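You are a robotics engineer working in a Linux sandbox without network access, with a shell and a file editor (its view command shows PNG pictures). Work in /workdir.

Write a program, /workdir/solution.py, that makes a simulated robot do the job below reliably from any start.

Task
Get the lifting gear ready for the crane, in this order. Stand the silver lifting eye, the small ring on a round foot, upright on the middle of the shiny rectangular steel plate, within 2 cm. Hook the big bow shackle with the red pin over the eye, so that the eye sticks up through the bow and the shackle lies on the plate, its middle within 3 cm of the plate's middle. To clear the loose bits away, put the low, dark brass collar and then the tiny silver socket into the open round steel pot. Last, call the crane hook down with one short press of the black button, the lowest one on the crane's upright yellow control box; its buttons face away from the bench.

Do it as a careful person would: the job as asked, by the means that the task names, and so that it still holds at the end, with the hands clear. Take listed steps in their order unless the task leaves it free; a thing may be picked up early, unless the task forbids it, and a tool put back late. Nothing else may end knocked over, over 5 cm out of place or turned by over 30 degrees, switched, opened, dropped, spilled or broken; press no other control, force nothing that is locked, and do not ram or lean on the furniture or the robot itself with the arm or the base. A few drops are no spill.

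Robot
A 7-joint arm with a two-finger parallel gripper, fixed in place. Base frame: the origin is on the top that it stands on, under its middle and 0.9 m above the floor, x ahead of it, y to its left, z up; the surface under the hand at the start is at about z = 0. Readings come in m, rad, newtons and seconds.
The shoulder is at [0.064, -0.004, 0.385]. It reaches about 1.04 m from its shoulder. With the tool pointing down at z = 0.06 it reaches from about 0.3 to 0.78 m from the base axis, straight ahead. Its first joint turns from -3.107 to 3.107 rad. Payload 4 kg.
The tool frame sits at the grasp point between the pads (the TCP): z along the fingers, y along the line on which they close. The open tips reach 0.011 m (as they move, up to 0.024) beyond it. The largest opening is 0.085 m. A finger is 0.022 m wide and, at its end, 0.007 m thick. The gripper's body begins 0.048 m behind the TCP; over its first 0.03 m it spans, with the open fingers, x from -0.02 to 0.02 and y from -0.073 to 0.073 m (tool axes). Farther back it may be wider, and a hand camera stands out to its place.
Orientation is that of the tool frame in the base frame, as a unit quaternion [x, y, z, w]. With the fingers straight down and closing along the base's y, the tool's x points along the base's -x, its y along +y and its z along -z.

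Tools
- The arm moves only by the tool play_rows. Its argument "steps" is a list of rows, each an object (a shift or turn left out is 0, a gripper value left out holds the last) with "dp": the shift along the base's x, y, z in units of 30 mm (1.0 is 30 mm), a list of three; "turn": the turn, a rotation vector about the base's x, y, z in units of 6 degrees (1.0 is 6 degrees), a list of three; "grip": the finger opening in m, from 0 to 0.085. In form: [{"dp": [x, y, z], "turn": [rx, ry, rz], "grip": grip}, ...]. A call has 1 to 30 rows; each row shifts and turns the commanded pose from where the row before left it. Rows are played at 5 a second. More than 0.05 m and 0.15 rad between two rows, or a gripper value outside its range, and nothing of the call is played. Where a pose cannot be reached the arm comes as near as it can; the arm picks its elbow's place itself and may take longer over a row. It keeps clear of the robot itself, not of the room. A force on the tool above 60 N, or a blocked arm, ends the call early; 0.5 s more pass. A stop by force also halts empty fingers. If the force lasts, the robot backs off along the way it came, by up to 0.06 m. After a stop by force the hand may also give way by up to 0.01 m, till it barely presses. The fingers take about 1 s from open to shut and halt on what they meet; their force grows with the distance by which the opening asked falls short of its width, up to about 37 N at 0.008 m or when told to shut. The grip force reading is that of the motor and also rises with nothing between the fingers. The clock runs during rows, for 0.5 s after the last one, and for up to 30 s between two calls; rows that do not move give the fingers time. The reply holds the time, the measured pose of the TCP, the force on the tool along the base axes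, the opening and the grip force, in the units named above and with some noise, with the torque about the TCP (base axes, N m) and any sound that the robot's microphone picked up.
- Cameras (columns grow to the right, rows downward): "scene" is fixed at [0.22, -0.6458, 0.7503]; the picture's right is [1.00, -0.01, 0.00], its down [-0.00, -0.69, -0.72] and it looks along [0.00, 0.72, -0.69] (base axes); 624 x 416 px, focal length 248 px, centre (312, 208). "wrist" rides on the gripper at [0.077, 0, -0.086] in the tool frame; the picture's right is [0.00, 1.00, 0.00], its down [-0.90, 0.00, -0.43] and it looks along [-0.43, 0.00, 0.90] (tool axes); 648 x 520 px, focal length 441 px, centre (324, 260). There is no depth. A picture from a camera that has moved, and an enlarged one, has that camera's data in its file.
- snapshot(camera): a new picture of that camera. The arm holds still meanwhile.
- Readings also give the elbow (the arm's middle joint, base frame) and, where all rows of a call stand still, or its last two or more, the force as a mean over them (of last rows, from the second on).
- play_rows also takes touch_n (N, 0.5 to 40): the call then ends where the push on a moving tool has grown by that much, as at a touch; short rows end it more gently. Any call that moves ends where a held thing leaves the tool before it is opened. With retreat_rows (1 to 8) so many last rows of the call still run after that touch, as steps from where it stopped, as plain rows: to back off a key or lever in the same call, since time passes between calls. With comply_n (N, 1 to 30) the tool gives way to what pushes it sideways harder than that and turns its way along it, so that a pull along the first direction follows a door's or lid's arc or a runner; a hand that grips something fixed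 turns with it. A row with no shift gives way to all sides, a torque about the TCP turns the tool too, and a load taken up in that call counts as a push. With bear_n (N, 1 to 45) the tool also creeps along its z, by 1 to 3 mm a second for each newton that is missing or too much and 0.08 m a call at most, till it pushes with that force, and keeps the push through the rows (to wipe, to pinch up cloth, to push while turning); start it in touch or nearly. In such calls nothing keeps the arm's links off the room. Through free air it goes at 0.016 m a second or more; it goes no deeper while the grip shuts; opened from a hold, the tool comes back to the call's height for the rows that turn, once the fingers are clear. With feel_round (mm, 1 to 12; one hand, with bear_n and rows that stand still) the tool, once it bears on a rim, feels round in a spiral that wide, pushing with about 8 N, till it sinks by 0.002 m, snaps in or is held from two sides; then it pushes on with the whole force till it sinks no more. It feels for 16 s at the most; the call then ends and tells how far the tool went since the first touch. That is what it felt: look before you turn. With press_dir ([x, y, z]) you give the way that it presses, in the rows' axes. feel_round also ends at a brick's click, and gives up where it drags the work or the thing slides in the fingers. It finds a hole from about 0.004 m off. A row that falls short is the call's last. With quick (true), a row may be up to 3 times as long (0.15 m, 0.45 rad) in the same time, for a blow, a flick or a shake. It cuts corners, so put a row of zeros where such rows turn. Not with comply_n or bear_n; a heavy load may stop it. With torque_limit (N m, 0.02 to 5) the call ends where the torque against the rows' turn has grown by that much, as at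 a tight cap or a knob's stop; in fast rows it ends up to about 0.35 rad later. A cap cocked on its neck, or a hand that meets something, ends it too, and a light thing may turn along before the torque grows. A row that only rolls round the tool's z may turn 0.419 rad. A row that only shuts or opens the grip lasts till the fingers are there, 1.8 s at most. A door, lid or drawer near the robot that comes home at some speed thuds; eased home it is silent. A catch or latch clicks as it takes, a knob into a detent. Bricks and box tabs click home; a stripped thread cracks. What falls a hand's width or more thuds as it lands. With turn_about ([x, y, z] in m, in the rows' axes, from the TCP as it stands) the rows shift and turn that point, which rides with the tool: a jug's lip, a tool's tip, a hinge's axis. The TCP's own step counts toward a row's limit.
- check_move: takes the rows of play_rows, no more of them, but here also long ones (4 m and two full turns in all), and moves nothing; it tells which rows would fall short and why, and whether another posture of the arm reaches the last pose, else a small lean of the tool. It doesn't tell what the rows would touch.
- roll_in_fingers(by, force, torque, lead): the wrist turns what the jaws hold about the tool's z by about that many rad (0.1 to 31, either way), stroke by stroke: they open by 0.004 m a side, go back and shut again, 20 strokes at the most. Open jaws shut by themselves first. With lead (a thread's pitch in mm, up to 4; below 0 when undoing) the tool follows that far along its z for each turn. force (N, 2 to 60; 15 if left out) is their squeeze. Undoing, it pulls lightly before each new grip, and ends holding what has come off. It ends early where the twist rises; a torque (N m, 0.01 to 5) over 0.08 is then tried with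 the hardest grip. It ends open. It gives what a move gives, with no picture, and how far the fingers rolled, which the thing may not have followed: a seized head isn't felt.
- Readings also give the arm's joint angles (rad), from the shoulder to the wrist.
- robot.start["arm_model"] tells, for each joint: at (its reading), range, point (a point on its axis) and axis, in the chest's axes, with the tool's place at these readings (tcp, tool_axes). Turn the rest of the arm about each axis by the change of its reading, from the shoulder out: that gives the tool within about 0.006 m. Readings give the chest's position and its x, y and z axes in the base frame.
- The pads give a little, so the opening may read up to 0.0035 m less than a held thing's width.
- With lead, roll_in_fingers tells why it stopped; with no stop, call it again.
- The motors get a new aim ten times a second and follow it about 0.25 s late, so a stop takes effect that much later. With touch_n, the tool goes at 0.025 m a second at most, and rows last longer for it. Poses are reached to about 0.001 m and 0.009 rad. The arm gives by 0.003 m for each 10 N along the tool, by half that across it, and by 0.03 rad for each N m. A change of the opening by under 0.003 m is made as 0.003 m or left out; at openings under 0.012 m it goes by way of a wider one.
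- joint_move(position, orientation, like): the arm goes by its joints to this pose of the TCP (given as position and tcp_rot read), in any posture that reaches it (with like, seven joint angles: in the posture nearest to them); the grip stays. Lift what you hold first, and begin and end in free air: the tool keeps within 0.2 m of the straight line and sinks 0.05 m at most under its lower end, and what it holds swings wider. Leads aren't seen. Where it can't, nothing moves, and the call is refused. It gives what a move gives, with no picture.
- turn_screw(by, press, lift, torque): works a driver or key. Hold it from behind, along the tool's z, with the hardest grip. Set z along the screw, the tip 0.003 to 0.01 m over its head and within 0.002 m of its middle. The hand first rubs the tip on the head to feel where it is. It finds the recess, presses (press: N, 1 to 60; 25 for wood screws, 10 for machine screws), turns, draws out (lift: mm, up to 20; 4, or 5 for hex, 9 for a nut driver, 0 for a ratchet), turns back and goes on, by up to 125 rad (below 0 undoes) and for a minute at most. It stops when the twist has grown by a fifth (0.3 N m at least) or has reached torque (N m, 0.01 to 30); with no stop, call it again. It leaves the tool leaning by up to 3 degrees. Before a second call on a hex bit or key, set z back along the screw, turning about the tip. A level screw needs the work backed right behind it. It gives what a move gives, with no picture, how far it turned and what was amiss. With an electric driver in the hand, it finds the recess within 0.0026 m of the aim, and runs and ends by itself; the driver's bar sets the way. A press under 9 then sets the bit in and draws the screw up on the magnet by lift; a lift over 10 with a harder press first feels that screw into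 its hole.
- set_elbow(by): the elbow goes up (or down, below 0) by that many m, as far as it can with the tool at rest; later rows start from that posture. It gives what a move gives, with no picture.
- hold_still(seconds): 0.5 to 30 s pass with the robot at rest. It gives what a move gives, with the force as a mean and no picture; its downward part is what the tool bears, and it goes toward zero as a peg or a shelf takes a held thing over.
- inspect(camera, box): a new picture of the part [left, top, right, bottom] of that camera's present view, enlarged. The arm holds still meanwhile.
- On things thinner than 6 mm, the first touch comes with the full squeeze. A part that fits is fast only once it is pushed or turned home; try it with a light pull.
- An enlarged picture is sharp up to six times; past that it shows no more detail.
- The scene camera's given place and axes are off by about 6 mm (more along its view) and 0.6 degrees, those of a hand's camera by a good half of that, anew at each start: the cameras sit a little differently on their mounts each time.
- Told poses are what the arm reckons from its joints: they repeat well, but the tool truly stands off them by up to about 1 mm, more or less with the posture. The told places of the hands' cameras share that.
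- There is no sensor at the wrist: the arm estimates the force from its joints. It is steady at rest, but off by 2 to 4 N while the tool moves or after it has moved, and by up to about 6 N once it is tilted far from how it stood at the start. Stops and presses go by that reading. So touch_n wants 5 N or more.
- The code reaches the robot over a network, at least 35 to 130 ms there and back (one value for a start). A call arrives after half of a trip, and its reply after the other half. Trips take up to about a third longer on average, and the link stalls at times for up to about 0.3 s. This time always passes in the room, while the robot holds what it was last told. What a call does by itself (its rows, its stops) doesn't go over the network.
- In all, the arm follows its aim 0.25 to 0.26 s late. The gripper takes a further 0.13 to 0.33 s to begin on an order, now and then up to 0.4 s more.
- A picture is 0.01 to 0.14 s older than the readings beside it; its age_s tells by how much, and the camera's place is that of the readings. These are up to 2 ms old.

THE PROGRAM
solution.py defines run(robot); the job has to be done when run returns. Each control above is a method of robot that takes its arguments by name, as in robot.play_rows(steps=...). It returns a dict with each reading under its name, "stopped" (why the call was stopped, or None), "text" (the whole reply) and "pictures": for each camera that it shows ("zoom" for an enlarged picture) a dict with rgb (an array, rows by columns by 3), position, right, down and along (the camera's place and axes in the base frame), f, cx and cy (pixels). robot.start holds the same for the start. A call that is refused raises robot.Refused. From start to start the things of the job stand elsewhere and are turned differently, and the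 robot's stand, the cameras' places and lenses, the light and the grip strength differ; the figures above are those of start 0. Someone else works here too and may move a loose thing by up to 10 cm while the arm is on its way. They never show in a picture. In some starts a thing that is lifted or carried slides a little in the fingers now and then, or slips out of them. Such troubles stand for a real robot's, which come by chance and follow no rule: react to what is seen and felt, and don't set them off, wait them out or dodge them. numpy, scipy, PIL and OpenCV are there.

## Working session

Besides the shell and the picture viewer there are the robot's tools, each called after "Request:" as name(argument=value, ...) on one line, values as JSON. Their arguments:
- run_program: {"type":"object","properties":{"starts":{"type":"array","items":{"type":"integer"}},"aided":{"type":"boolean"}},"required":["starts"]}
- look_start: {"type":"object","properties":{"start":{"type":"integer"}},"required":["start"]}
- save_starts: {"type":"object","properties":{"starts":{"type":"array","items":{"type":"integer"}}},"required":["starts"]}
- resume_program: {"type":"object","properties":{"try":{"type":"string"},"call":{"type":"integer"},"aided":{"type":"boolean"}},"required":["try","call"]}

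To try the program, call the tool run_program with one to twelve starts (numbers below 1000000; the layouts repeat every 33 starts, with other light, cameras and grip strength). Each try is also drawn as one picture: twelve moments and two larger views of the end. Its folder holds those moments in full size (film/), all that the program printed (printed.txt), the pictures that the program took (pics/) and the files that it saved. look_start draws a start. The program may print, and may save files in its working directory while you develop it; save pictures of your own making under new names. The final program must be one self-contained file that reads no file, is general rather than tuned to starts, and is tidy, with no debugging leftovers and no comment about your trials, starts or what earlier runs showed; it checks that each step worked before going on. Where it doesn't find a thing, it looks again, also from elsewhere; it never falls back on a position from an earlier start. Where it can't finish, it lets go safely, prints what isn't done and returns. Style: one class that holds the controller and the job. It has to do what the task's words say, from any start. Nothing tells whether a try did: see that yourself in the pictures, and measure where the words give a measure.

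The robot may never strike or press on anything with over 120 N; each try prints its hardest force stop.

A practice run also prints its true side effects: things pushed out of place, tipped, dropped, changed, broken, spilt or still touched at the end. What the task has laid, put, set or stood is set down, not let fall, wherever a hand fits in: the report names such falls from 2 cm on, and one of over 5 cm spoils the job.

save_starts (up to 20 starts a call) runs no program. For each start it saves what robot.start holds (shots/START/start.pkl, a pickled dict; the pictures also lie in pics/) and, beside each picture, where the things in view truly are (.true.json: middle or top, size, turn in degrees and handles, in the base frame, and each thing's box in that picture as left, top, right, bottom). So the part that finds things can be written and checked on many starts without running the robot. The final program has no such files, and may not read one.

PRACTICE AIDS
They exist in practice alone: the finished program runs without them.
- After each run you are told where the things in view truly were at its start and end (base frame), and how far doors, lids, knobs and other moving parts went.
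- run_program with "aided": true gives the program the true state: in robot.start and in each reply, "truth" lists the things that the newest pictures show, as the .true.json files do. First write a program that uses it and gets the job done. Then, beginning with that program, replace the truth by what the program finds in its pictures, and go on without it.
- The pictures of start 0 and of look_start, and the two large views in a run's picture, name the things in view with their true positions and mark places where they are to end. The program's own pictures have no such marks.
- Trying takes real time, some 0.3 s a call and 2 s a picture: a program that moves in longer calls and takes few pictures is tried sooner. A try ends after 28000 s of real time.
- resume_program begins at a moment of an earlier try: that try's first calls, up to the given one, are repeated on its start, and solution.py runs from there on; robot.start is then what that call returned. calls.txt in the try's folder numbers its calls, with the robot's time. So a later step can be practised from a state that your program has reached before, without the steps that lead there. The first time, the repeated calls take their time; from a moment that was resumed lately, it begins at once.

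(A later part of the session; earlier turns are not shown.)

```bash
cd /workdir && ls && cat build.sh && wc -l dev/*.py solution.py && cat dev/p4_steps.py
```

```text
an.py
bor.py
boxopt.py
boxtruth.py
build.sh
calib.pkl
calib.py
calib_pad.pkl
calls.py
core.py
data.py
dev
dev_old
disc.py
ed.py
evalset.py
exlib.py
fin.py
fp.py
fuzz.py
hem.py
ikfit.py
kin.py
leaks.py
lk.py
m2.py
m3.py
meas.py
meshopt.py
mkset.py
mont.py
notes.txt
o1.txt
o2.txt
off.py
pics
r1.pkl
r2.pkl
reconf.py
reload.py
rl.py
runs
scores.py
set.pkl
shots
showlog.py
solution.py
start0
t1.py
t2.py
t3.py
t4.py
t5.py
t6.py
t7.py
t8.py
t9.py
top.py
truth.py
view
vis.py
#!/bin/bash
# build.sh [final]
cd /workdir/dev
if [ "$1" = final ]; then tail=p5_entry.py; else tail=wrap.py; fi
cat p1_geometry.py p2_models.py p2_vision.py p3_job.py p4_steps.py > ../core.py
cat ../core.py $tail > ../solution.py
cd .. && python -c "import ast;ast.parse(open('solution.py').read())" && wc -l solution.py
   110 dev/aid.py
   245 dev/p1_geometry.py
   191 dev/p2_models.py
   267 dev/p2_vision.py
   434 dev/p3_job.py
   472 dev/p4_steps.py
     4 dev/p5_entry.py
    32 dev/probe.py
    91 dev/wrap.py
  1700 solution.py
  3546 total

    # ------------------------------------------------------------ taking and setting down

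    def grips_for(self, name):
        return rest_of(THINGS[name], self.things[name]).grips

    def plan_grasp(self, name, grips):
        """The pose to look from, the poses on the way in and the grasp itself, by one of the grips."""
        frame, first = self.things[name], grips[0]
        base = frame @ np.linalg.inv(rest_of(THINGS[name], frame).frame)
        aim = -frame[:3, 2] if name in ('eye', 'shackle') and grips is not END_GRIPS else -UP
        tips, floor = hand_balls(first.width)[:32:8], self.floor_at(place_of(base), name)
        spots, sides, depths, widths = (np.array([getattr(each, trait) for each in grips])
                                        for trait in ('spot', 'side', 'depth', 'width'))

        def hands_for(parameters):
            which = parameters[:, 3].astype(int)
            axes = hand_axes(sides[which] + parameters[:, 0], parameters[:, 1], parameters[:, 2])
            grasp = base @ pose(spots[which] - axes[..., 2] * (tip_depth(widths) - depths)[which, None], axes)
            lowest = (carried(grasp, tips[:, :3])[..., 2] - tips[:, 3]).min(-1, keepdims=True)
            grasp = shifted(grasp, np.maximum(floor + 0.002 - lowest, 0) * UP)
            way_in = [shifted(grasp, (0.7 * UP - 0.3 * grasp[:, :3, 2]) * rise + first.waist * base[:3, 0])
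                      for rise in (0.095, 0.05, 0.02, 0)]
            return np.stack(way_in + [grasp], 1)

        def wish(parameters, hands):
            slant = np.arccos(np.clip(hands[:, -1, :3, 2] @ aim, -1, 1))
            askew = parameters[:, 2] ** 2 + (first.twist < 1) * parameters[:, 0] ** 2
            return 2 * (slant / first.lean) ** 2 + 100 * askew + 40 * widths[parameters[:, 3].astype(int)]

        play = np.array([first.twist, first.lean, 0.05])
        skip = [name] + [other for other in ('eye', 'shackle')
                         if other in self.things and gap(self.things[other], frame) < 0.03]
        return self.choose(hands_for, [*-play, 0], [*play, len(grips) - 1e-6], wish, first.opening, skip)

    def needs_room(self, name):
        """Whether a thing has to be moved before its proper grip can take it."""
        return self.hemmed_in or self.plan_grasp(name, self.grips_for(name)) is None

    def close_in(self, name, grips):
        """Brings the open fingers just over a thing; returns the grip and its poses, or None if the thing moved."""
        planned_for = self.things[name]
        move = self.plan_grasp(name, grips)
        self.begin(move, f'take the {name}')
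        chosen, hands = grips[int(move.parameters[3])], move.hands
        for stage in (0, 1):
            if not self.see(name):
                self.look_at(name)
                return None
            if gap(planned_for, self.things[name]) > 0.006 or angle_between(planned_for, self.things[name]) > 0.15:
                return None
            hands = self.things[name] @ np.linalg.inv(planned_for) @ move.hands
            if stage == 0:
                self.set_fingers(chosen.opening)
                self.slide(hands[1])
        return chosen, hands

    def grasp(self, name, grips=None):
        """Closes the fingers on a thing, after a last look at it; returns the poses of the way back."""
        for _ in range(5):
            self.set_fingers(OPEN)
            ready = self.close_in(name, grips or self.grips_for(name))
            if ready:
                break
        else:
            raise RuntimeError(f'the {name} does not keep still')
        frame, (chosen, (over, near, _, down, closed)) = self.things[name], ready
        self.upset.add(name)
        self.slide(near, down, closed, touch_n=10)
        arrived = length(place_of(self.hand) - place_of(closed)) < 0.004
        self.hemmed_in = not arrived and grips is None
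        if arrived:
            self.set_fingers(0)
        if not arrived or abs(self.opening - chosen.width) > chosen.slack:
            self.set_fingers(chosen.opening)
            self.slide(near, over)
            raise RuntimeError(f'the fingers missed the {name}')
        self.held = SimpleNamespace(name=name, frame=np.linalg.inv(self.hand) @ frame, width=self.opening,
                                    lying=rest_of(THINGS[name], frame).frame)
        self.forget(name)
        return near, over

    def pick(self, name, grips=None):
        self.slide(*self.grasp(name, grips), step=0.012)
        self.inspect_load()

    def inspect_load(self):
        """Checks the hold; the heavy shackle may droop between the pads, so its pose is found anew."""
        self.check_hold()
        if self.held.name != 'shackle':
            return
        body, frame = THINGS['shackle'], self.hand @ self.held.frame
        close = self.enlarged(self.take_picture(), body, frame)

        def fitted(start, play):
            return fit([close], body, start, play, 0.35 * body.step, 0.1 * body.step, self.hand[:3, :3])

        _, before = fitted(frame, (0.001, 0.0005, 0.001, 0, 0, 0))
        frame, score = max((fitted(self.hand @ start, (0.008, 0.0005, 0.012, 0, 0.3, 0))
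                            for start in (self.held.frame, self.settled(), self.settled() @ SHACKLE_DROOP)),
                           key=lambda result: result[1])
        if score > max(0.45, before + 0.08):
            self.held.frame = np.linalg.inv(self.hand) @ frame

    def settled(self):
        """The load's pose in the hand once it rests: the heavy shackle then swings level between the pads."""
        if self.held.name != 'shackle':
            return self.held.frame
        return about(SHACKLE_PIVOT, [0, np.arcsin(self.held.frame[2, 0]), 0]) @ self.held.frame

    def bring(self, target, plan):
        """Carries the load over its target, till a look from there bears the plan out; returns its poses."""
        for _ in range(5):
            planned_for, held = self.things[target], self.settled()
            move = plan()
            self.begin(move, f'bring the {self.held.name} to the {target}')
            self.inspect_load()
            if not self.see(target):
                self.look_at(target)
                self.begin(move, f'bring the {self.held.name} to the {target}')
            if gap(planned_for, self.things[target]) < 0.008 and angle_between(held, self.settled()) < 0.1:
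                return self.corrected(move.hands, target, planned_for, held)
        raise RuntimeError(f'the {target} does not keep still')

    def corrected(self, hands, target, planned_for, held):
        """Planned poses, shifted by what the target and the load in the fingers have moved since."""
        slid = hands[-1, :3, :3] @ (place_of(self.settled()) - place_of(held))
        return shifted(hands, (place_of(self.things[target]) - place_of(planned_for)) * [1, 1, 0] - slid)

    def plan_setting(self, goals, play, rise, wish, skip=(), spot=np.zeros(3)):
        """Poses over one of the goals for the load, which may be turned about a spot; the last is 1 cm over it."""
        in_hand = np.linalg.inv(self.settled())

        def hands_for(parameters):
            turn = about(spot, parameters[:, 2:3] * UP) @ about(spot, parameters[:, :3] * [1, 1, 0])
            there = goals[parameters[:, 3].astype(int)] @ turn @ in_hand
            return np.stack([shifted(there, height * UP) for height in (rise, rise / 2, 0.01)], 1)

        return self.choose(hands_for, [*-np.array(play), 0], [*play, len(goals) - 1e-6],
                           lambda parameters, hands: wish(parameters), min(self.opening + 0.025, OPEN), skip)

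    def lower(self, *hands):
        """Lowers the load through planned poses and on till it rests; returns how much too high it did."""
        force, last = 15 if self.held.name == 'shackle' else 7, hands[-1]
        if not self.slide(*hands, step=0.008, touch_n=force):
            self.slide(shifted(last, -0.018 * UP), step=0.002, touch_n=force)
        return self.hand[2, 3] - last[2, 3] + 0.01

    def let_go(self, spare, *way_out):
        """Opens the fingers by spare and leaves; the load is noted as lying where it was let go."""
        name, frame = self.held.name, self.hand @ self.settled()
        self.held = None
        self.things[name] = laid(THINGS[name], frame, self.floor_at(place_of(frame), name))
        self.set_fingers(self.opening + spare)
        self.slide(*way_out)

    def put_aside(self):
        """Sets the load down on a free part of the bench, lying as it was found."""
        places = GROUND[::4, ::4].reshape(-1, 3)
        places = places[self.on_bench(places - 0.08 * self.box[:3, 1]) & (length(places) < 0.75)]
        distances = length(places - place_of(self.hand))
        places, distances = places[np.argsort(distances)[:600]], np.sort(distances)[:600]
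        goals = upright(places, RANDOM.uniform(-np.pi, np.pi, len(places))) @ self.held.lying

        def wish(parameters):
            which = parameters[:, 3].astype(int)
            return 3 * distances[which] + 30 * np.maximum(0.09 - self.least_room(places[which, None] + 0.01 * UP), 0)

        move = self.plan_setting(goals, (0.01, 0.01, 0.01), 0.08, wish)
        self.begin(move, f'set the {self.held.name} down')
        self.lower(move.hands[-1])
        self.let_go(0.025, move.hands[0])

    def drag(self, name, grips, change, riders=()):
        """Slides a thing, and those that ride in it, over the bench: as nearly by the change as there is room for."""
        frame, way_back = self.things[name], np.array(self.grasp(name, grips))
        start = self.hand

        def hands_for(changes):
            return np.stack([shifted(slid(frame, share * changes) @ start, 0.006 * UP)
                             for share in (0.25, 0.5, 0.75, 1)], 1)

        move = self.choose(hands_for, -DRAG_PLAY, DRAG_PLAY,
                           lambda changes, _: length((changes - change) * [100, 100, 10]), self.opening, riders)
        if move is not None:
            self.slide(*shifted(move.hands, -0.005 * UP), step=0.008, touch_n=25)
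        motion = self.hand @ np.linalg.inv(start)
        self.things.update({rider: motion @ self.things[rider] for rider in riders})
        self.let_go(0.02, *(motion @ way_back))
        self.set_fingers(OPEN)

    def recover(self):
        """Empties the hand after a setback, and raises it."""
        self.take_in(self.robot.hold_still(seconds=1))
        if self.held and self.opening > self.held.width / 2:
            self.slide(shifted(self.hand, max(0.13 - self.hand[2, 3], 0) * UP), step=0.012)
            self.put_aside()
        elif self.held:
            self.last_seen[self.held.name], self.held = place_of(self.hand @ self.held.frame), None
            self.slide(shifted(self.hand, max(0.13 - self.hand[2, 3], 0) * UP))

    # ------------------------------------------------------------ the steps of the job

    def eye_stands(self):
        eye, plate = self.things.get('eye'), self.things.get('plate')
        if eye is None or plate is None:
            return False
        ringed = 'shackle' in self.things and gap(self.things['shackle'], eye) < 0.03
        return eye[2, 2] > 0.97 and gap(eye, plate) < (0.017 if ringed else 0.012)

    def stand_eye(self):
        self.look_at('plate')
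        if 'shackle' in self.things and gap(self.things['shackle'], self.things['plate']) < 0.09:
            self.pick('shackle')
            self.put_aside()
        self.look_at('eye')
        if self.things['eye'][2, 2] < 0.5 and self.needs_room('eye'):
            self.pick('eye', END_GRIPS)
            return self.put_aside()
        self.pick('eye')

        def wish(parameters):
            return 40 * (parameters[:, :2] ** 2).sum(-1) + 3 * parameters[:, 2] ** 2 + 5 * (abs(parameters[:, 2]) > 0.3)

        hands = self.bring('plate', lambda: self.plan_setting(
            self.things['plate'] @ upright([0, 0, PLATE_TOP], [0, np.pi]), (0.45, 0.45, 1.6), 0.12, wish))
        self.lower(hands[-1])
        self.let_go(0.03, hands[0])
        self.set_fingers(OPEN)
        self.look_at('eye', 'plate')

    def shackle_hooked(self):
        if not self.eye_stands() or 'shackle' not in self.things:
            return False
        shackle = self.things['shackle']
        eye = carried(np.linalg.inv(shackle), place_of(self.things['eye']))
        return length(eye - EYE_IN_BOW) < 0.015 and shackle[2, 2] > 0.99 and gap(shackle, self.things['plate']) < 0.028

    def draw_out_shackle(self):
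        """Slides the shackle along the bench to where there is room for the arm and the open hand around it."""
        frame, body = self.things['shackle'], THINGS['shackle']
        proper = frame @ pose(body.rests[0].grips[0].spot + 0.008 * UP, hand_axes(0, 0, 0))

        def grasps_for(changes):
            return np.stack([shifted(slid(frame, changes) @ proper, rise * UP) for rise in (0.095, 0)], 1)

        def wish(changes, _):
            room = self.least_room(carried(slid(frame, changes) @ frame, body.hull), ['shackle'])
            return 300 * np.maximum(0.015 - room, 0) + 10 * length(changes[:, :2]) + changes[:, 2] ** 2

        aim = self.choose(grasps_for, -DRAG_PLAY, DRAG_PLAY, wish, OPEN, ['shackle'], margin=0.035)
        if aim is None:
            raise RuntimeError('there is no room to take the shackle')
        self.drag('shackle', DRAG_GRIPS, aim.parameters)

    def hook_shackle(self):
        if abs(wrapped(yaw_of(self.things['eye']) - yaw_of(self.things['plate']), np.pi)) > 0.45:
            return self.stand_eye()
        self.look_at('shackle')
        if self.needs_room('shackle'):
            return self.draw_out_shackle()
        self.pick('shackle')

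        def plan():
            eye = self.things['eye']
            if not self.eye_stands():
                raise RuntimeError('the eye no longer stands on the plate')
            goals = upright(place_of(eye), yaw_of(eye) + np.array([0, np.pi])) @ pose(-EYE_IN_BOW)
            return self.plan_setting(goals, (0.03, 0.1, 0.25), 0.13,
                                     lambda parameters: parameters[:, :3] ** 2 @ [200, 60, 10],
                                     ['plate', 'eye'], EYE_IN_BOW)

        hands = self.bring('eye', plan)
        for _ in range(3):
            self.slide(shifted(hands[-1], 0.06 * UP), step=0.01)
            planned_for, held = self.things['eye'], self.settled()
            self.inspect_load()
            if self.confirm(self.take_picture(), 'eye', planned_for):
                hands = self.corrected(hands, 'eye', planned_for, held)
            droop = abs(np.arcsin(self.held.frame[2, 0]))
            ahead = (0.005 + 0.02 * droop) * (hands[-1] @ self.settled())[:3, 0]
            self.slide(shifted(hands[-1], ahead + 0.06 * UP))
            if self.lower(shifted(hands[-1], ahead + 0.012 * UP), hands[-1]) < 0.006:
                break
        else:
            raise RuntimeError('the shackle does not go down over the eye')
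        self.let_go(OPEN, hands[0])
        self.check_plate()

    def check_plate(self):
        if 'eye' not in self.look_at('shackle', 'eye', 'plate'):
            self.look_at('eye', 'plate')

    def in_pot(self, name):
        return name in self.things and 'pot' in self.things and gap(self.things[name], self.things['pot']) < 0.04

    def contents(self):
        return [name for name in ('collar', 'socket') if self.in_pot(name)]

    def move_pot_from(self, name):
        """Slides the pot out of the hand's way to a bit that lies close by it."""
        pot, bit = self.things['pot'], place_of(self.things[name])
        hands_way = bit - np.linspace(0, 0.25, 6)[:, None] * unit(bit * [1, 1, 0])

        def cost(shifts):
            places = place_of(pot) + shifts
            rooms = [self.least_room(carried(shifted(pot, share * shifts), THINGS['pot'].hull),
                                     ['pot'] + self.contents()) - 0.02 * share for share in (0.3, 0.6, 1)]
            apart = length(places[:, None] - hands_way).min(-1)
            farther = np.maximum(length(places) - max(length(place_of(pot)), 0.75), 0)
            return (300 * np.maximum(-np.min(rooms, 0), 0) + 100 * np.maximum(0.14 - apart, 0) + 100 * farther
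                    + 100 * ~self.on_bench(places - 0.06 * self.box[:3, 1]) + 10 * length(shifts))

        if self.pot_home is None:
            self.pot_home = pot
        self.drag('pot', RIM_GRIPS, search(cost, -DRAG_PLAY * [1, 1, 0], DRAG_PLAY * [1, 1, 0]), self.contents())

    def pot_at_home(self):
        return self.pot_home is None or ('pot' in self.things and gap(self.things['pot'], self.pot_home) < 0.02)

    def put_pot_back(self):
        self.look_at('pot')
        self.drag('pot', RIM_GRIPS, place_of(self.pot_home) - place_of(self.things['pot']), self.contents())
        self.look_at('pot', *self.contents())

    def plan_release(self):
        """Poses on the way into the pot, ending where the load is as low as the hand can bring it."""
        middle, opening, load = place_of(self.things['pot']), self.opening + 0.006, self.load
        balls = np.vstack([hand_balls(opening), load])
        centre = carried(self.held.frame, THINGS[self.held.name].middle)
        inside = self.contents()
        neighbour = place_of(self.things[inside[0]]) - middle if inside else np.zeros(3)

        def hands_for(parameters):
            axes = hand_axes(*parameters.T[:3])
            there = pose(middle + parameters[:, 3:] - axes @ centre, axes)
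            return np.stack([shifted(there, UP * up - axes[..., 2] * out) for out, up in (
                (0.07, 0.06), (0.07, 0), (0.055, 0), (0.04, 0), (0.025, 0), (0.012, 0), (0, 0))], 1)

        def room(hands):
            points = carried(hands, balls[:, :3]) - middle
            wall = np.interp(points[..., 2], *POT_WALL) - length(points[..., :2])
            return (joined(wall, points[..., 2] - POT_WALL[0][-1]) - balls[:, 3]).min((-2, -1))

        def wish(parameters, hands):
            fall = carried(hands[:, -1], load[:, :3])[..., 2].min(-1) - POT_FLOOR
            apart = length(parameters[:, 3:5] - neighbour[:2])
            return (3000 * np.maximum(0.003 - room(hands), 0) + 300 * abs(fall) + (parameters[:, 1:3] ** 2).sum(-1)
                    + 120 * np.maximum((0.031 if inside else 0.014) - apart, 0))

        move = self.choose(hands_for, [-4, -0.8, -0.8, -0.025, -0.025, 0.015], [4, 0.8, 0.8, 0.025, 0.025, 0.06],
                           wish, opening, ['pot'] + inside)
        return move if move and room(move.hands) > 0 else None

    def trace(self, name):
        """Finds a lost bit; one that slipped over the pot's mouth and is nowhere else has fallen into the pot."""
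        place, pot = self.last_seen.get(name, SHOULDER), self.things['pot']
        try:
            self.see(name)
            self.seek([name], place)
        except RuntimeError:
            if gap(pose(place), pot) > POT_WALL[1][-1]:
                raise
            self.things[name] = shifted(pot, POT_FLOOR * UP)

    def put_in_pot(self, name):
        self.look_at('pot')
        if name not in self.things:
            return self.trace(name)
        self.look_at(name)
        if self.in_pot(name):
            return
        if not self.needs_room(name):
            self.pick(name)
        elif gap(self.things[name], self.things['pot']) < 0.13:
            return self.move_pot_from(name)
        else:
            self.pick(name, LOOSE_GRIPS[name])
        hands = self.bring('pot', self.plan_release)
        self.slide(hands[1], step=0.012)
        self.slide(hands[-1], step=0.005, touch_n=6)
        if carried(self.hand @ self.held.frame, THINGS[name].middle)[2] > 0.065:
            raise RuntimeError(f'the {name} does not go into the pot')
        self.let_go(0.006, hands[1], hands[0])
        self.set_fingers(OPEN)
        self.look_at('pot', name)

    def plan_press(self):
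        """Poses from which the corner of the shut fingers comes straight onto the black button."""
        inward, spot = self.box[:3, 1], carried(self.box, BUTTON)

        def hands_for(parameters):
            axes = hand_axes(*parameters.T)
            corner = np.clip(3 * inward @ axes, -1, 1) * [0.009, 0.005, 0] + [0, 0, 0.0225]
            touching = pose(spot - (axes @ corner[..., None])[..., 0], axes)
            return np.stack([shifted(touching, -inward * out - axes[..., 2] * back)
                             for out, back in ((0.05, 0.06), (0.01, 0), (-0.003, 0))], 1)

        def wish(parameters, hands):
            return -3 * hands[:, 0, :3, 2] @ inward + 0.3 * hands[:, 0, :3, 0] @ inward

        side = bearing(-inward)
        return self.choose(hands_for, [side - 2, -1.3, -1.3], [side + 2, 1.3, 1.3], wish, 0, ['button', 'box'])

    def call_hook(self):
        self.look_at('plate')
        self.check_plate()
        if not self.shackle_hooked():
            return
        for outward in (0.5, 0.9, 0.2):
            sight = self.box[:3, :3] @ unit(np.array([1, outward, -0.4]))
            if self.view(carried(self.box, BUTTON + 0.03 * UP), 0.25, sight):
                picture = self.take_picture()
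                if self.sight_box(picture, 0.01):
                    keys = pixels_of(picture, carried(self.box, [BUTTON, WHITE_BUTTON]))
                    black, white = sample(picture.colours, keys)[:, 2]
                    if black < white - 0.5:
                        break
        else:
            raise RuntimeError('the black button is not to be seen')
        self.set_fingers(0)
        self.crane['hook'] = LOWERED_HOOK
        move, inward = self.plan_press(), self.box[:3, 1]
        self.begin(move, 'press the black button')
        self.slide(move.hands[1], step=0.012)
        depths = np.array([0, 0.005, 0.01, 0.015, 0.02, 0.005, -0.005])
        self.play(shifted(self.hand, depths[:, None] * inward), touch_n=15, retreat_rows=2)
        self.hook_called = 'click' in str(self.reply.get('heard'))
        self.slide(move.hands[0])

    def steps(self):
        """The steps in their order: what each is called, whether it is done, and how it is done."""
        return [('stand the eye on the plate', self.eye_stands(), self.stand_eye),
                ('hook the shackle over the eye', self.shackle_hooked(), self.hook_shackle),
                ('put the collar into the pot', self.in_pot('collar'), lambda: self.put_in_pot('collar')),
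                ('put the socket into the pot', self.in_pot('socket'), lambda: self.put_in_pot('socket')),
                ('leave the pot in its place', self.pot_at_home(), self.put_pot_back),
                ('call the hook down', self.hook_called, self.call_hook)]

    def give_up(self, reason):
        """Empties the hand, right below it if there is no other way, and tells what is left to do."""
        with suppress(RuntimeError, self.robot.Refused):
            self.recover()
        with suppress(RuntimeError, self.robot.Refused):
            if self.held:
                over = self.hand
                self.lower(shifted(over, (0.01 - place_of(over @ self.settled())[2]) * UP))
                self.let_go(0.025, over)
        for title, done, _ in self.steps():
            if not done:
                print(f'Not done: {title} ({reason})')

    def run(self):
        """Does the first step that is not done, over and over, till all are or one setback keeps coming back."""
        setback, reasons = False, ['the steps before it did not hold']
        for _ in range(ROUNDS):
            try:
                if setback:
                    self.recover()
                if self.wood is None:
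                    self.get_bearings()
                left = [do for _, done, do in self.steps() if not done]
                if not left:
                    return
                left[0]()
                setback = False
            except (RuntimeError, self.robot.Refused) as error:
                setback = True
                reasons.append(str(error))
                if reasons.count(reasons[-1]) > PATIENCE:
                    break
        self.give_up(reasons[-1])
```

```bash
cd /workdir && cat dev/p3_job.py
```

```text
class LiftingGearJob:
    """The controller and the job. A setback raises RuntimeError; the job then goes on from what it sees."""

    def __init__(self, robot):
        self.robot = robot
        self.reply = self.hand = None
        self.held = None
        self.things = {}
        self.last_seen = {}
        self.upset = set()
        self.hemmed_in = False
        self.pot_home = None
        self.box = None
        self.box_doubt = 0.0
        self.crane = dict(CRANE)
        self.hook_called = False
        self.camera_error = np.eye(4)
        self.wood = None
        self.unswept = np.ones((len(CLUTTER_PROBES),) + GROUND.shape[:2], bool)
        self.clutter = None
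        told = {key: np.array(value) for key, value in robot.start['arm_model'].items()}
        self.arm = SimpleNamespace(angles=told['at'], limits=told['range'].T, points=told['point'], axes=told['axis'],
                                   hand=pose(told['tcp'], told['tool_axes'].T), chest=robot.start['chest position'])
        self.take_in(robot.start)

    # ------------------------------------------------------------ moving

    def take_in(self, reply):
        self.reply = reply
        self.hand = pose(reply['position'], Rotation.from_quat(reply['tcp_rot']).as_matrix())

    @property
    def opening(self):
        return self.reply['opening']

    @property
    def load(self):
        """Balls around what is held, in the tool frame; the heavy shackle needs room to droop in as well."""
        if not self.held:
            return np.zeros((0, 4))
        frames = [self.held.frame] + [self.settled() @ SHACKLE_DROOP] * (self.held.name == 'shackle')
        points = carried(np.array(frames), THINGS[self.held.name].hull).reshape(-1, 3)
        return np.column_stack([points, np.full(len(points), 0.002)])

    def set_fingers(self, opening):
        self.take_in(self.robot.play_rows(steps=[{'grip': float(min(opening, OPEN))}]))

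    def check_hold(self):
        if self.held and (self.opening < self.held.width / 2 or 'left the tool' in (self.reply['stopped'] or '')):
            raise RuntimeError(f'the {self.held.name} slipped out of the fingers')

    def play(self, hands, **options):
        """Plays the rows that lead from the first pose through the others, till one is stopped."""
        shifts = np.diff(place_of(hands), axis=0) / ROW_SHIFT
        axes = Rotation.from_matrix(hands[:, :3, :3])
        turns = (axes[1:] * axes[:-1].inv()).as_rotvec() / ROW_TURN
        rows = [{'dp': shift.tolist(), 'turn': turn.tolist()} for shift, turn in zip(shifts, turns)]
        for first in range(0, len(rows), ROWS_PER_CALL):
            self.take_in(self.robot.play_rows(steps=rows[first:first + ROWS_PER_CALL], **options))
            self.check_hold()
            if self.reply['stopped']:
                break

    def follow(self, hands, **options):
        """Goes through some poses; returns whether a touch ended that early. From a hindrance it backs off."""
        hands = np.concatenate([[self.hand], hands])
        self.play(hands, **options)
        stopped = self.reply['stopped']
        if not stopped and (length(place_of(self.hand) - place_of(hands[-1])) > 0.01
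                            or angle_between(self.hand, hands[-1]) > 0.05):
            stopped = 'the hand fell short'
            self.play(straight(hands[-1], self.hand))
        if stopped and 'touch_n' not in options:
            reached = length(place_of(hands) - place_of(self.hand)).argmin()
            self.play(straight(self.hand, *hands[max(reached - 4, 0):max(reached, 1)][::-1]))
            raise RuntimeError(stopped)
        return bool(stopped)

    def slide(self, *goals, step=0.02, **options):
        """Moves in straight lines from goal to goal; returns whether a touch ended that early."""
        return self.follow(straight(self.hand, *goals, step=step)[1:], **options)

    def rooms(self, points, radii, skip=()):
        """How far sets of balls keep from each known obstacle, and from the low clutter on the bench."""
        distances = [block(np.eye(4), *extents)(points) for extents in STAND]
        if self.box is not None:
            distances += [block(self.box, *extents)(points) - self.box_doubt * (name == 'box')
                          for name, extents in self.crane.items() if name not in skip]
        for name, frame in self.things.items():
            if name not in skip:
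                body = THINGS[name]
                extents = body.middle[:, None] + body.size[:, None] * [-0.5, 0.5] - [[0], [0], [0.001]]
                distances.append(block(frame, *extents, body.rounding)(points))
        low = np.ones(points.shape[:-1])
        if self.clutter is not None:
            layers = joined(sample(self.clutter, (points[..., :2] - GROUND[0, 0, :2]) / CELL),
                            points[..., 2:] - CLUTTER_TOPS)
            distances, low = distances + [layers[..., -1]], layers[..., :-1].min(-1)
        return (np.array(distances) - radii).min(-1), (low - radii).min(-1)

    def least_room(self, points, skip=()):
        rooms, low_room = self.rooms(points, 0, skip)
        return np.minimum(rooms.min(0), low_room)

    def strain(self, hands, angles, places, opening, skip=(), margin=0.02):
        """For each pose: how far it is out of reach or in collision, and how crowded it is."""
        bare_hand = hand_balls(opening)
        balls = np.vstack([bare_hand, self.load])
        shoulder, elbow, wrist = (places[..., joint, None, :] for joint in (1, 3, 5))
        shares = np.array([[0], [0.25], [0.5], [0.75]])
        points = np.concatenate([carried(hands, balls[:, :3]), elbow + shares * (wrist - elbow),
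                                 elbow + 0.7 * shares[1:] * (shoulder - elbow)], -2)
        radii = np.concatenate([balls[:, 3], np.full(7, ARM_RADIUS)])
        span = length(place_of(hands) - WRIST_TO_TCP * hands[..., :3, 2] - SHOULDER)
        overrun = np.maximum(abs(angles - np.clip(angles, *self.arm.limits)) - 0.005, 0).sum(-1)
        rooms, low_room = self.rooms(points, radii, skip)
        lowest = (points[..., :len(bare_hand), 2] - bare_hand[:, 3]).min(-1)
        excess = (abs(span - np.clip(span, *WRIST_SPAN)) + 0.1 * overrun
                  + np.maximum(0.001 - lowest, 0) + np.maximum(0.002 - rooms, 0).sum(0))
        crowding = (np.maximum(1 - rooms / margin, 0) ** 2).sum(0) + np.maximum(1 - low_room / margin, 0) ** 2
        stretch = (np.maximum(span - WRIST_SPAN[1] + 0.03, 0) / 0.025) ** 2
        contortion = np.minimum(np.maximum(abs(angles) - EASY_ANGLES, 0) ** 2 * 5, 1.5).sum(-1)
        return excess, crowding + stretch + contortion + 300 * np.maximum(0.002 - low_room, 0)

    def present(self):
        """The hand's pose in polar form, its twist counted as the wrist is wound, and the joint angles."""
        polar, angles = to_polar(self.hand), np.array(self.reply['joint angles'])
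        wound = angles[2] * np.cos(angles[3]) + angles[4] * np.cos(angles[5]) + angles[6]
        polar[3] = wound + wrapped(polar[3] - wound)
        return polar, angles

    def choose(self, hands_for, low, high, wish, opening, skip=(), margin=0.02):
        """The parameters of the best among a family of moves, or None; hands_for lists each move's poses."""
        start, start_angles = self.present()

        def rate(parameters):
            hands = hands_for(parameters)
            first = to_polar(hands[:, 0])
            way = np.concatenate([between(start, first, 10), hands], 1)
            angles, places = postures(self.arm, np.tile(start_angles, (len(hands), 1)), way)
            excess, crowding = self.strain(hands, angles[:, 10:], places[:, 10:], opening, skip, margin)
            effort = 0.25 * length((first - start) * POLAR_WEIGHTS)
            return 2000 * excess.max(-1) + crowding.max(-1) + effort + wish(parameters, hands), excess.max()

        for count in (250, 900):
            best = search(lambda parameters: rate(parameters)[0], low, high, count)
            if rate(best[None])[1] < 0.001:
                return SimpleNamespace(parameters=best, hands=hands_for(best[None])[0])
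        return None

    def route(self, goal):
        """Corners, in polar form, of a clear way to a pose; None if none is found."""
        (start, angles), end = self.present(), to_polar(goal)
        angles = angles[None]
        stuck = self.strain(self.hand[None], angles, arm_at(self.arm, angles)[0], self.opening)[0][0]

        def legs(starts, ends, angles, pardon):
            hands = between(starts, ends, 24)
            angles, places = postures(self.arm, angles, hands)
            excess, crowding = self.strain(hands, angles, places, self.opening, margin=0.04)
            burden = 1 + 6 * crowding.mean(-1)
            if self.held:
                height = carried(hands, self.load[:, :3])[..., 2].min(-1)
                over_floor = ~self.on_bench(place_of(hands))
                burden += (6 * height + 300 * np.maximum(CARRY_HEIGHT - height, 0) + 10 * over_floor).mean(-1)
            cost = (length((ends - starts) * POLAR_WEIGHTS) + 0.02) * burden
            clear = (excess.max(-1) < pardon + 0.0015) & (excess[:, -1] < 0.0015)
            return np.where(clear, cost, np.inf), angles[:, -1]

        ways, costs, direct = start[None, None], np.zeros(1), length((end - start) * POLAR_WEIGHTS)
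        best, least = [start, end], legs(start[None], end[None], angles, stuck)[0][0]
        for corners in range(12):
            if least < (2 * direct + 0.4 * corners if corners else 1.3 * direct + 0.05):
                break
            parents = RANDOM.integers(len(ways), size=160)
            last = ways[parents, -1]
            scatter = RANDOM.normal(size=last.shape) * RANDOM.uniform(0.2, 1, (len(last), 1)) ** 2
            fresh = last + RANDOM.uniform(0, 1, (len(last), 1)) * (end - last) + scatter * POLAR_SCATTER
            if corners or not np.isfinite(least):
                fresh[::2, 1:] = RANDOM.uniform(*TUCKED, (len(last) // 2, 5))
                fresh[::2, 0] += RANDOM.normal(size=len(last) // 2) * 0.3
            cost, reached = legs(last, fresh, angles[parents], stuck if ways.shape[1] == 1 else 0)
            keep = np.isfinite(cost)
            if keep.any():
                ways = np.concatenate([ways[parents], fresh[:, None]], 1)[keep]
                costs, angles = (costs[parents] + cost)[keep], reached[keep]
                totals = costs + legs(ways[:, -1], end[None], angles, 0)[0]
                if totals.min() < least:
                    best, least = [*ways[totals.argmin()], end], totals.min()
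        return best if np.isfinite(least) else None

    def travel(self, goal):
        """Goes to a pose through free air; tells whether there was a way."""
        corners = self.route(goal)
        if corners is None:
            return False
        hands = np.concatenate([[self.hand]] + [between(*leg, 200) for leg in zip(corners, corners[1:])])
        axes = Rotation.from_matrix(hands[:, :3, :3])
        shift, turn = (0.02, 0.09) if self.held else (0.035, 0.125)
        covered = np.cumsum(np.maximum(length(np.diff(place_of(hands), axis=0)) / shift,
                                       (axes[1:] * axes[:-1].inv()).magnitude() / turn))
        paces = np.concatenate([[0.4], np.ones(int(covered[-1]) + 1), [0.4]]).cumsum()
        self.follow(hands[1:][np.searchsorted(covered, paces / paces[-1] * covered[-1] - 1e-9)])
        return True

    def begin(self, move, purpose):
        """Goes to the first pose of a chosen move."""
        if move is None or not self.travel(move.hands[0]):
            raise RuntimeError(f'there is no clear way to {purpose}')

    # ------------------------------------------------------------ looking

    def take_picture(self, camera='wrist', part=None):
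        """A new picture, or an enlarged part of one, with the robot's own fingers marked as hiding it."""
        reply = self.robot.inspect(camera=camera, box=part) if part else self.robot.snapshot(camera=camera)
        correction = self.hand @ self.camera_error @ np.linalg.inv(self.hand) if camera == 'wrist' else np.eye(4)
        picture = picture_from(reply['pictures']['zoom' if part else camera], correction)
        picture.camera = camera
        if self.wood is not None:
            for finger in np.swapaxes(hand_balls(self.opening)[:32].reshape(2, 2, 8, 4), 0, 1):
                for link in (finger[:, :3], finger[:, 2:5], finger[:, 4:]):
                    cover(picture, self.hand, link.reshape(-1, 4) + [0, 0, 0, 0.001])
        return picture

    def enlarged(self, picture, body, frame):
        pixels = pixels_of(picture, carried(frame, body.hull))
        share = max(1.3 * (np.ptp(pixels, axis=0) / picture.size).max() + 0.06, 1 / 6)
        if share > 0.6:
            return picture
        half = share * picture.size / 2
        middle = np.clip((pixels.min(0) + pixels.max(0)) / 2, half, picture.size - half)
        return self.take_picture(picture.camera, [int(edge) for edge in (*(middle - half), *(middle + half))])

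    def view(self, spot, distance, sight=-UP):
        """Brings the hand's camera to look at a spot, as nearly along sight as is safe; tells if it did."""
        ray = CAMERA_AXES @ unit(np.array([0, -0.1, 1]))

        def hands_for(parameters):
            axes = hand_axes(*parameters.T[:3])
            return pose(spot - (axes @ (CAMERA_PLACE + parameters[:, 3:] * ray)[..., None])[..., 0], axes)[:, None]

        def wish(parameters, hands):
            return (4 * (1 - hands[:, 0, :3, :3] @ ray @ sight) + abs(parameters[:, 3] / distance - 1)
                    + 0.2 * (parameters[:, 1:3] ** 2).sum(-1))

        move = self.choose(hands_for, [-4, -1.1, -1.1, 0.8 * distance], [4, 1.1, 1.1, 1.5 * distance],
                           wish, self.opening, margin=0.05)
        return move is not None and self.travel(move.hands[0])

    def on_bench(self, places):
        return carried(np.linalg.inv(self.box), places)[..., 1] > BENCH_EDGE

    def floor_at(self, places, name):
        """The height of what the named thing would lie on at each place."""
        heights = np.zeros(places.shape[:-1])
        if name != 'plate' and 'plate' in self.things:
            local = abs(carried(np.linalg.inv(self.things['plate']), places))
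            heights = heights + PLATE_TOP * (local < THINGS['plate'].size / 2)[..., :2].all(-1)
        if name != 'pot' and 'pot' in self.things:
            heights = heights + POT_FLOOR * (length((places - place_of(self.things['pot']))[..., :2]) < 0.04)
        return heights

    def bare_in(self, picture, wood, names):
        """Where a picture shows the bench's wood or one of the named things."""
        bare = stuffs(picture, wood)['wood']
        for name in names:
            body, frame = THINGS[name], self.things[name]
            if sample(picture.clear, pixels_of(picture, carried(frame, body.hull))).any():
                bare[silhouette(picture, body, frame, 0.007) & (picture.clear > 0)] = 1
        if self.held:
            bare[silhouette(picture, THINGS[self.held.name], self.hand @ self.held.frame, 0.005)] = 0
        return bare

    def sweep(self, picture, bare, slack=0.0):
        """Notes as free the space through which a picture shows bare ground; wide clutter counts as tall."""
        for layer, height in zip(self.unswept, CLUTTER_PROBES):
            layer &= ~shrunk(sample(bare, pixels_of(picture, GROUND + height * UP)) > 0.5, slack / CELL)
        open_bench = self.on_bench(GROUND - 0.02 * self.box[:3, 1]) & (block(np.eye(4), *STAND[0])(GROUND) > 0.07)
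        layers = list(np.logical_and.accumulate(self.unswept) & open_bench)
        layers = [np.uint8(layer) for layer in layers + [shrunk(layers[-1], 0.045 / CELL)]]
        self.clutter = np.dstack([np.clip(cv2.distanceTransform(1 - layer, cv2.DIST_L2, 3) - cv2.distanceTransform(
            layer, cv2.DIST_L2, 3), -4, 100) * CELL for layer in layers])

    def screens(self, name):
        """The meshes of things that may hide part of the named one."""
        frames = {**self.things, **({self.held.name: self.hand @ self.held.frame} if self.held else {})}
        return [carried(frame, THINGS[other].mesh) for other, frame in frames.items() if other not in (name, 'plate')]

    def confirm(self, picture, name, guess):
        """Fits a thing closely near a guessed pose, and notes it if it is there; one that was handled may lean."""
        body, known = THINGS[name], self.things.get(name)
        if sample(picture.clear, pixels_of(picture, carried(guess, body.hull))).mean() < 0.15:
            return False
        close, screens = self.enlarged(picture, body, guess), self.screens(name)
        flat = laid(body, guess, self.floor_at(carried(guess, body.middle), name))
        turn, spin = 0.35 * (rest_of(body, guess).period > 0), 0.2 * (body.rests[0].period > 0)

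        def bettered(best, starts, play, axes=np.eye(3)):
            trial = max((fit([close], body, start, play, 0.3 * body.step, 0.1 * body.step, axes, screens, True)
                         for start in starts), key=lambda result: result[1])
            return trial if trial[1] > best[1] + 0.06 else best

        best = flat, 0
        if guess is known:
            best = bettered(best, [flat], (0.002, 0.002, 0, 0, 0, turn / 8))
        best = bettered(best, [flat], (0.008, 0.008, 0, 0, 0, turn))
        if name in self.upset and best[1] < (0.72 if spin else body.mark):
            floors = np.unique(self.floor_at(carried(guess, body.hull), name))
            leans = about(carried(guess, body.middle), LEANS[:7 if spin else 5] @ guess[:3, :3].T) @ guess
            starts = [shifted(lean, (floor - bottom(body, lean)) * UP) for lean in leans for floor in floors]
            best = bettered(best, starts, (0.01, 0.01, 0.01, 0.15, 0.15, spin), guess[:3, :3])
        frame, score = best
        if score < body.mark - BENEFIT_OF_DOUBT or not looks_right(close, self.wood, body, frame):
            return False
        if known is None or gap(known, frame) > 0.012:
            others = [other for other in self.things if other != name]
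            unexplained = leak(close, self.bare_in(close, self.wood, others), body, frame)
            own = own_agreement(close, body, frame, [(THINGS[other], self.things[other]) for other in others])
            if min(score - max(unexplained - LEAK_LIMIT, 0), own + BENEFIT_OF_DOUBT) < body.mark:
                return False
        self.things[name] = frame
        return True

    def candidates(self, picture, name):
        """Poses at which a picture may show a thing, the likeliest first; one that was handled may lie on its side."""
        body, masks = THINGS[name], stuffs(picture, self.wood)
        axis = np.arange(-0.95, 0.95, body.step)
        places = np.stack(np.meshgrid(axis, axis, [0.0]), -1).reshape(-1, 3)
        places = places[self.on_bench(places) & (length(places) < 0.95)]
        places[:, 2] = self.floor_at(places, name)
        window = int(0.7 * body.size.max() * picture.focus / picture.place[2]) + 1
        unlike_wood = cv2.blur(masks['dark'] + masks['steel'], (window, window))
        places = places[sample(unlike_wood, pixels_of(picture, places + 0.7 * body.size[2] * UP)) > 0.04]
        bare, guesses = self.bare_in(picture, self.wood, set(self.things) - {name}), []
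        for lying in body.rests if name in self.upset else body.rests[:1]:
            play = (body.step, body.step, 0, 0, 0, 4 * body.step / body.size.max() * (lying.period > 0))
            guesses += [fit([picture], body, guess, play, 0.4 * body.step, 0.001, screens=self.screens(name))
                        for guess in scan(picture, bare, body, lying, places)]
        return [frame for frame, score in sorted(guesses, key=lambda guess: -guess[1])
                if score > 0.35 and looks_right(picture, self.wood, body, frame)
                and leak(picture, bare, body, frame) < 2 * LEAK_LIMIT]

    def see(self, *names, picture=None):
        """Looks for things from where the hand is, first where they were; returns those that it found."""
        picture = picture or self.take_picture()
        found = [name for name in names
                 if (name in self.things and self.confirm(picture, name, self.things[name]))
                 or any(self.confirm(picture, name, guess) for guess in self.candidates(picture, name)[:5])]
        self.sweep(picture, self.bare_in(picture, self.wood, self.things))
        return found

    def seek(self, names, around):
        """Looks over the bench, outward from a place and from several heights, till the things are found."""
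        cells = GROUND[::5, ::5].reshape(-1, 3)
        cells = cells[self.on_bench(cells) & (abs(length(cells) - 0.55) < 0.35)]
        for distance, views in ((0.3, 2 * (set(names) <= self.upset)), (0.45, 10), (0.33, 16)):
            unseen = cells[np.argsort(length(cells - around))]
            for _ in range(views):
                missing = [name for name in names if name not in self.things]
                if not missing or not len(unseen):
                    break
                nearest = length(unseen - unseen[0])
                shown = nearest < 0.1 * distance
                if self.view(unseen[nearest < 0.45 * distance].mean(0), distance):
                    picture = self.take_picture()
                    self.see(*missing, picture=picture)
                    border = max(0.4 * THINGS[name].size.max() for name in missing) * picture.focus / distance
                    inner = np.uint8(shrunk(np.pad(picture.clear[1:-1, 1:-1], 1), max(border, 45)))
                    shown |= sample(inner, pixels_of(picture, unseen + 0.03 * UP)) > 0
                unseen = unseen[~shown]
            if views:
                self.upset |= set(names) - set(self.things)
        for name in names:
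            if name not in self.things:
                raise RuntimeError(f'the {name} is not to be seen')

    def forget(self, name):
        self.last_seen[name] = place_of(self.things.pop(name))

    def look_at(self, name, *others):
        """Finds a thing's pose from close above, seeking it where it has gone; others near it are checked too."""
        for _ in range(4):
            if name not in self.things:
                self.seek([name], self.last_seen.get(name, place_of(self.hand)))
            before, others = self.things[name], [other for other in others if other in self.things]
            self.view(carried(before, THINGS[name].middle), 0.2 + 0.7 * max(THINGS[name].size.max(), 0.1))
            found = self.see(name, *others)
            if name not in found:
                self.forget(name)
            elif gap(before, self.things[name]) < 0.03:
                return found
        raise RuntimeError(f'the {name} could not be made out')

    def sight_box(self, picture, doubt):
        """Corrects the control box's frame from a picture; tells whether the box was made out."""
        play = doubt, doubt, 0, 0, 0, 0.04 * (picture.camera == 'wrist')
        frame, score = fit([self.enlarged(picture, BOX, self.box)], BOX, self.box, play, 0.002 + doubt / 12, 0.0012)
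        if score > 0.4:
            self.box = frame
        return score > 0.4

    def get_bearings(self):
        """Draws the hand in, calibrates its camera on the pads, and finds the crane's box and the bench."""
        self.set_fingers(OPEN)
        picture = self.take_picture()
        pads, score = fit([picture], PADS, self.hand, (0.014, 0.014, 0.014, 0.004, 0.004, 0.01), 0.001, 0.0003,
                          picture.axes)
        if score > 0.5:
            self.camera_error = np.linalg.inv(pads) @ self.hand
        scenes = [self.take_picture('scene')]
        for azimuth in (to_polar(self.hand)[0], 0, 0.8, -0.8):
            now = to_polar(self.hand)
            self.slide(*between(now, np.array([azimuth, 0.3, 0.29, *now[3:]]), 8), touch_n=15)
            scenes.append(self.take_picture('scene'))
            self.box = box_in(scenes[-1])
            if self.box is not None and self.sight_box(scenes[-1], 0.05):
                break
        else:
            raise RuntimeError('the control box is not to be seen')
        for scene in scenes:
            self.sweep(scene, self.bare_in(scene, wood_colour(scene), ()), 0.025)
        self.box_doubt = 0.05
        ahead = SHOULDER * [1, 1, 0] + 0.4 * self.box[:3, 0]
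        self.view(ahead, 0.45)
        self.wood = wood_colour(self.take_picture())
        for turn in (0, 0.4, -0.4):
            middle = carried(self.box, BOX.middle + 0.05 * UP)
            if (self.view(middle, 0.4, unit(level(bearing(middle) + turn) - 0.6 * UP))
                    and self.sight_box(self.take_picture(), 0.06)):
                self.box_doubt = 0.0
                break
        self.seek(list(THINGS), ahead)
```

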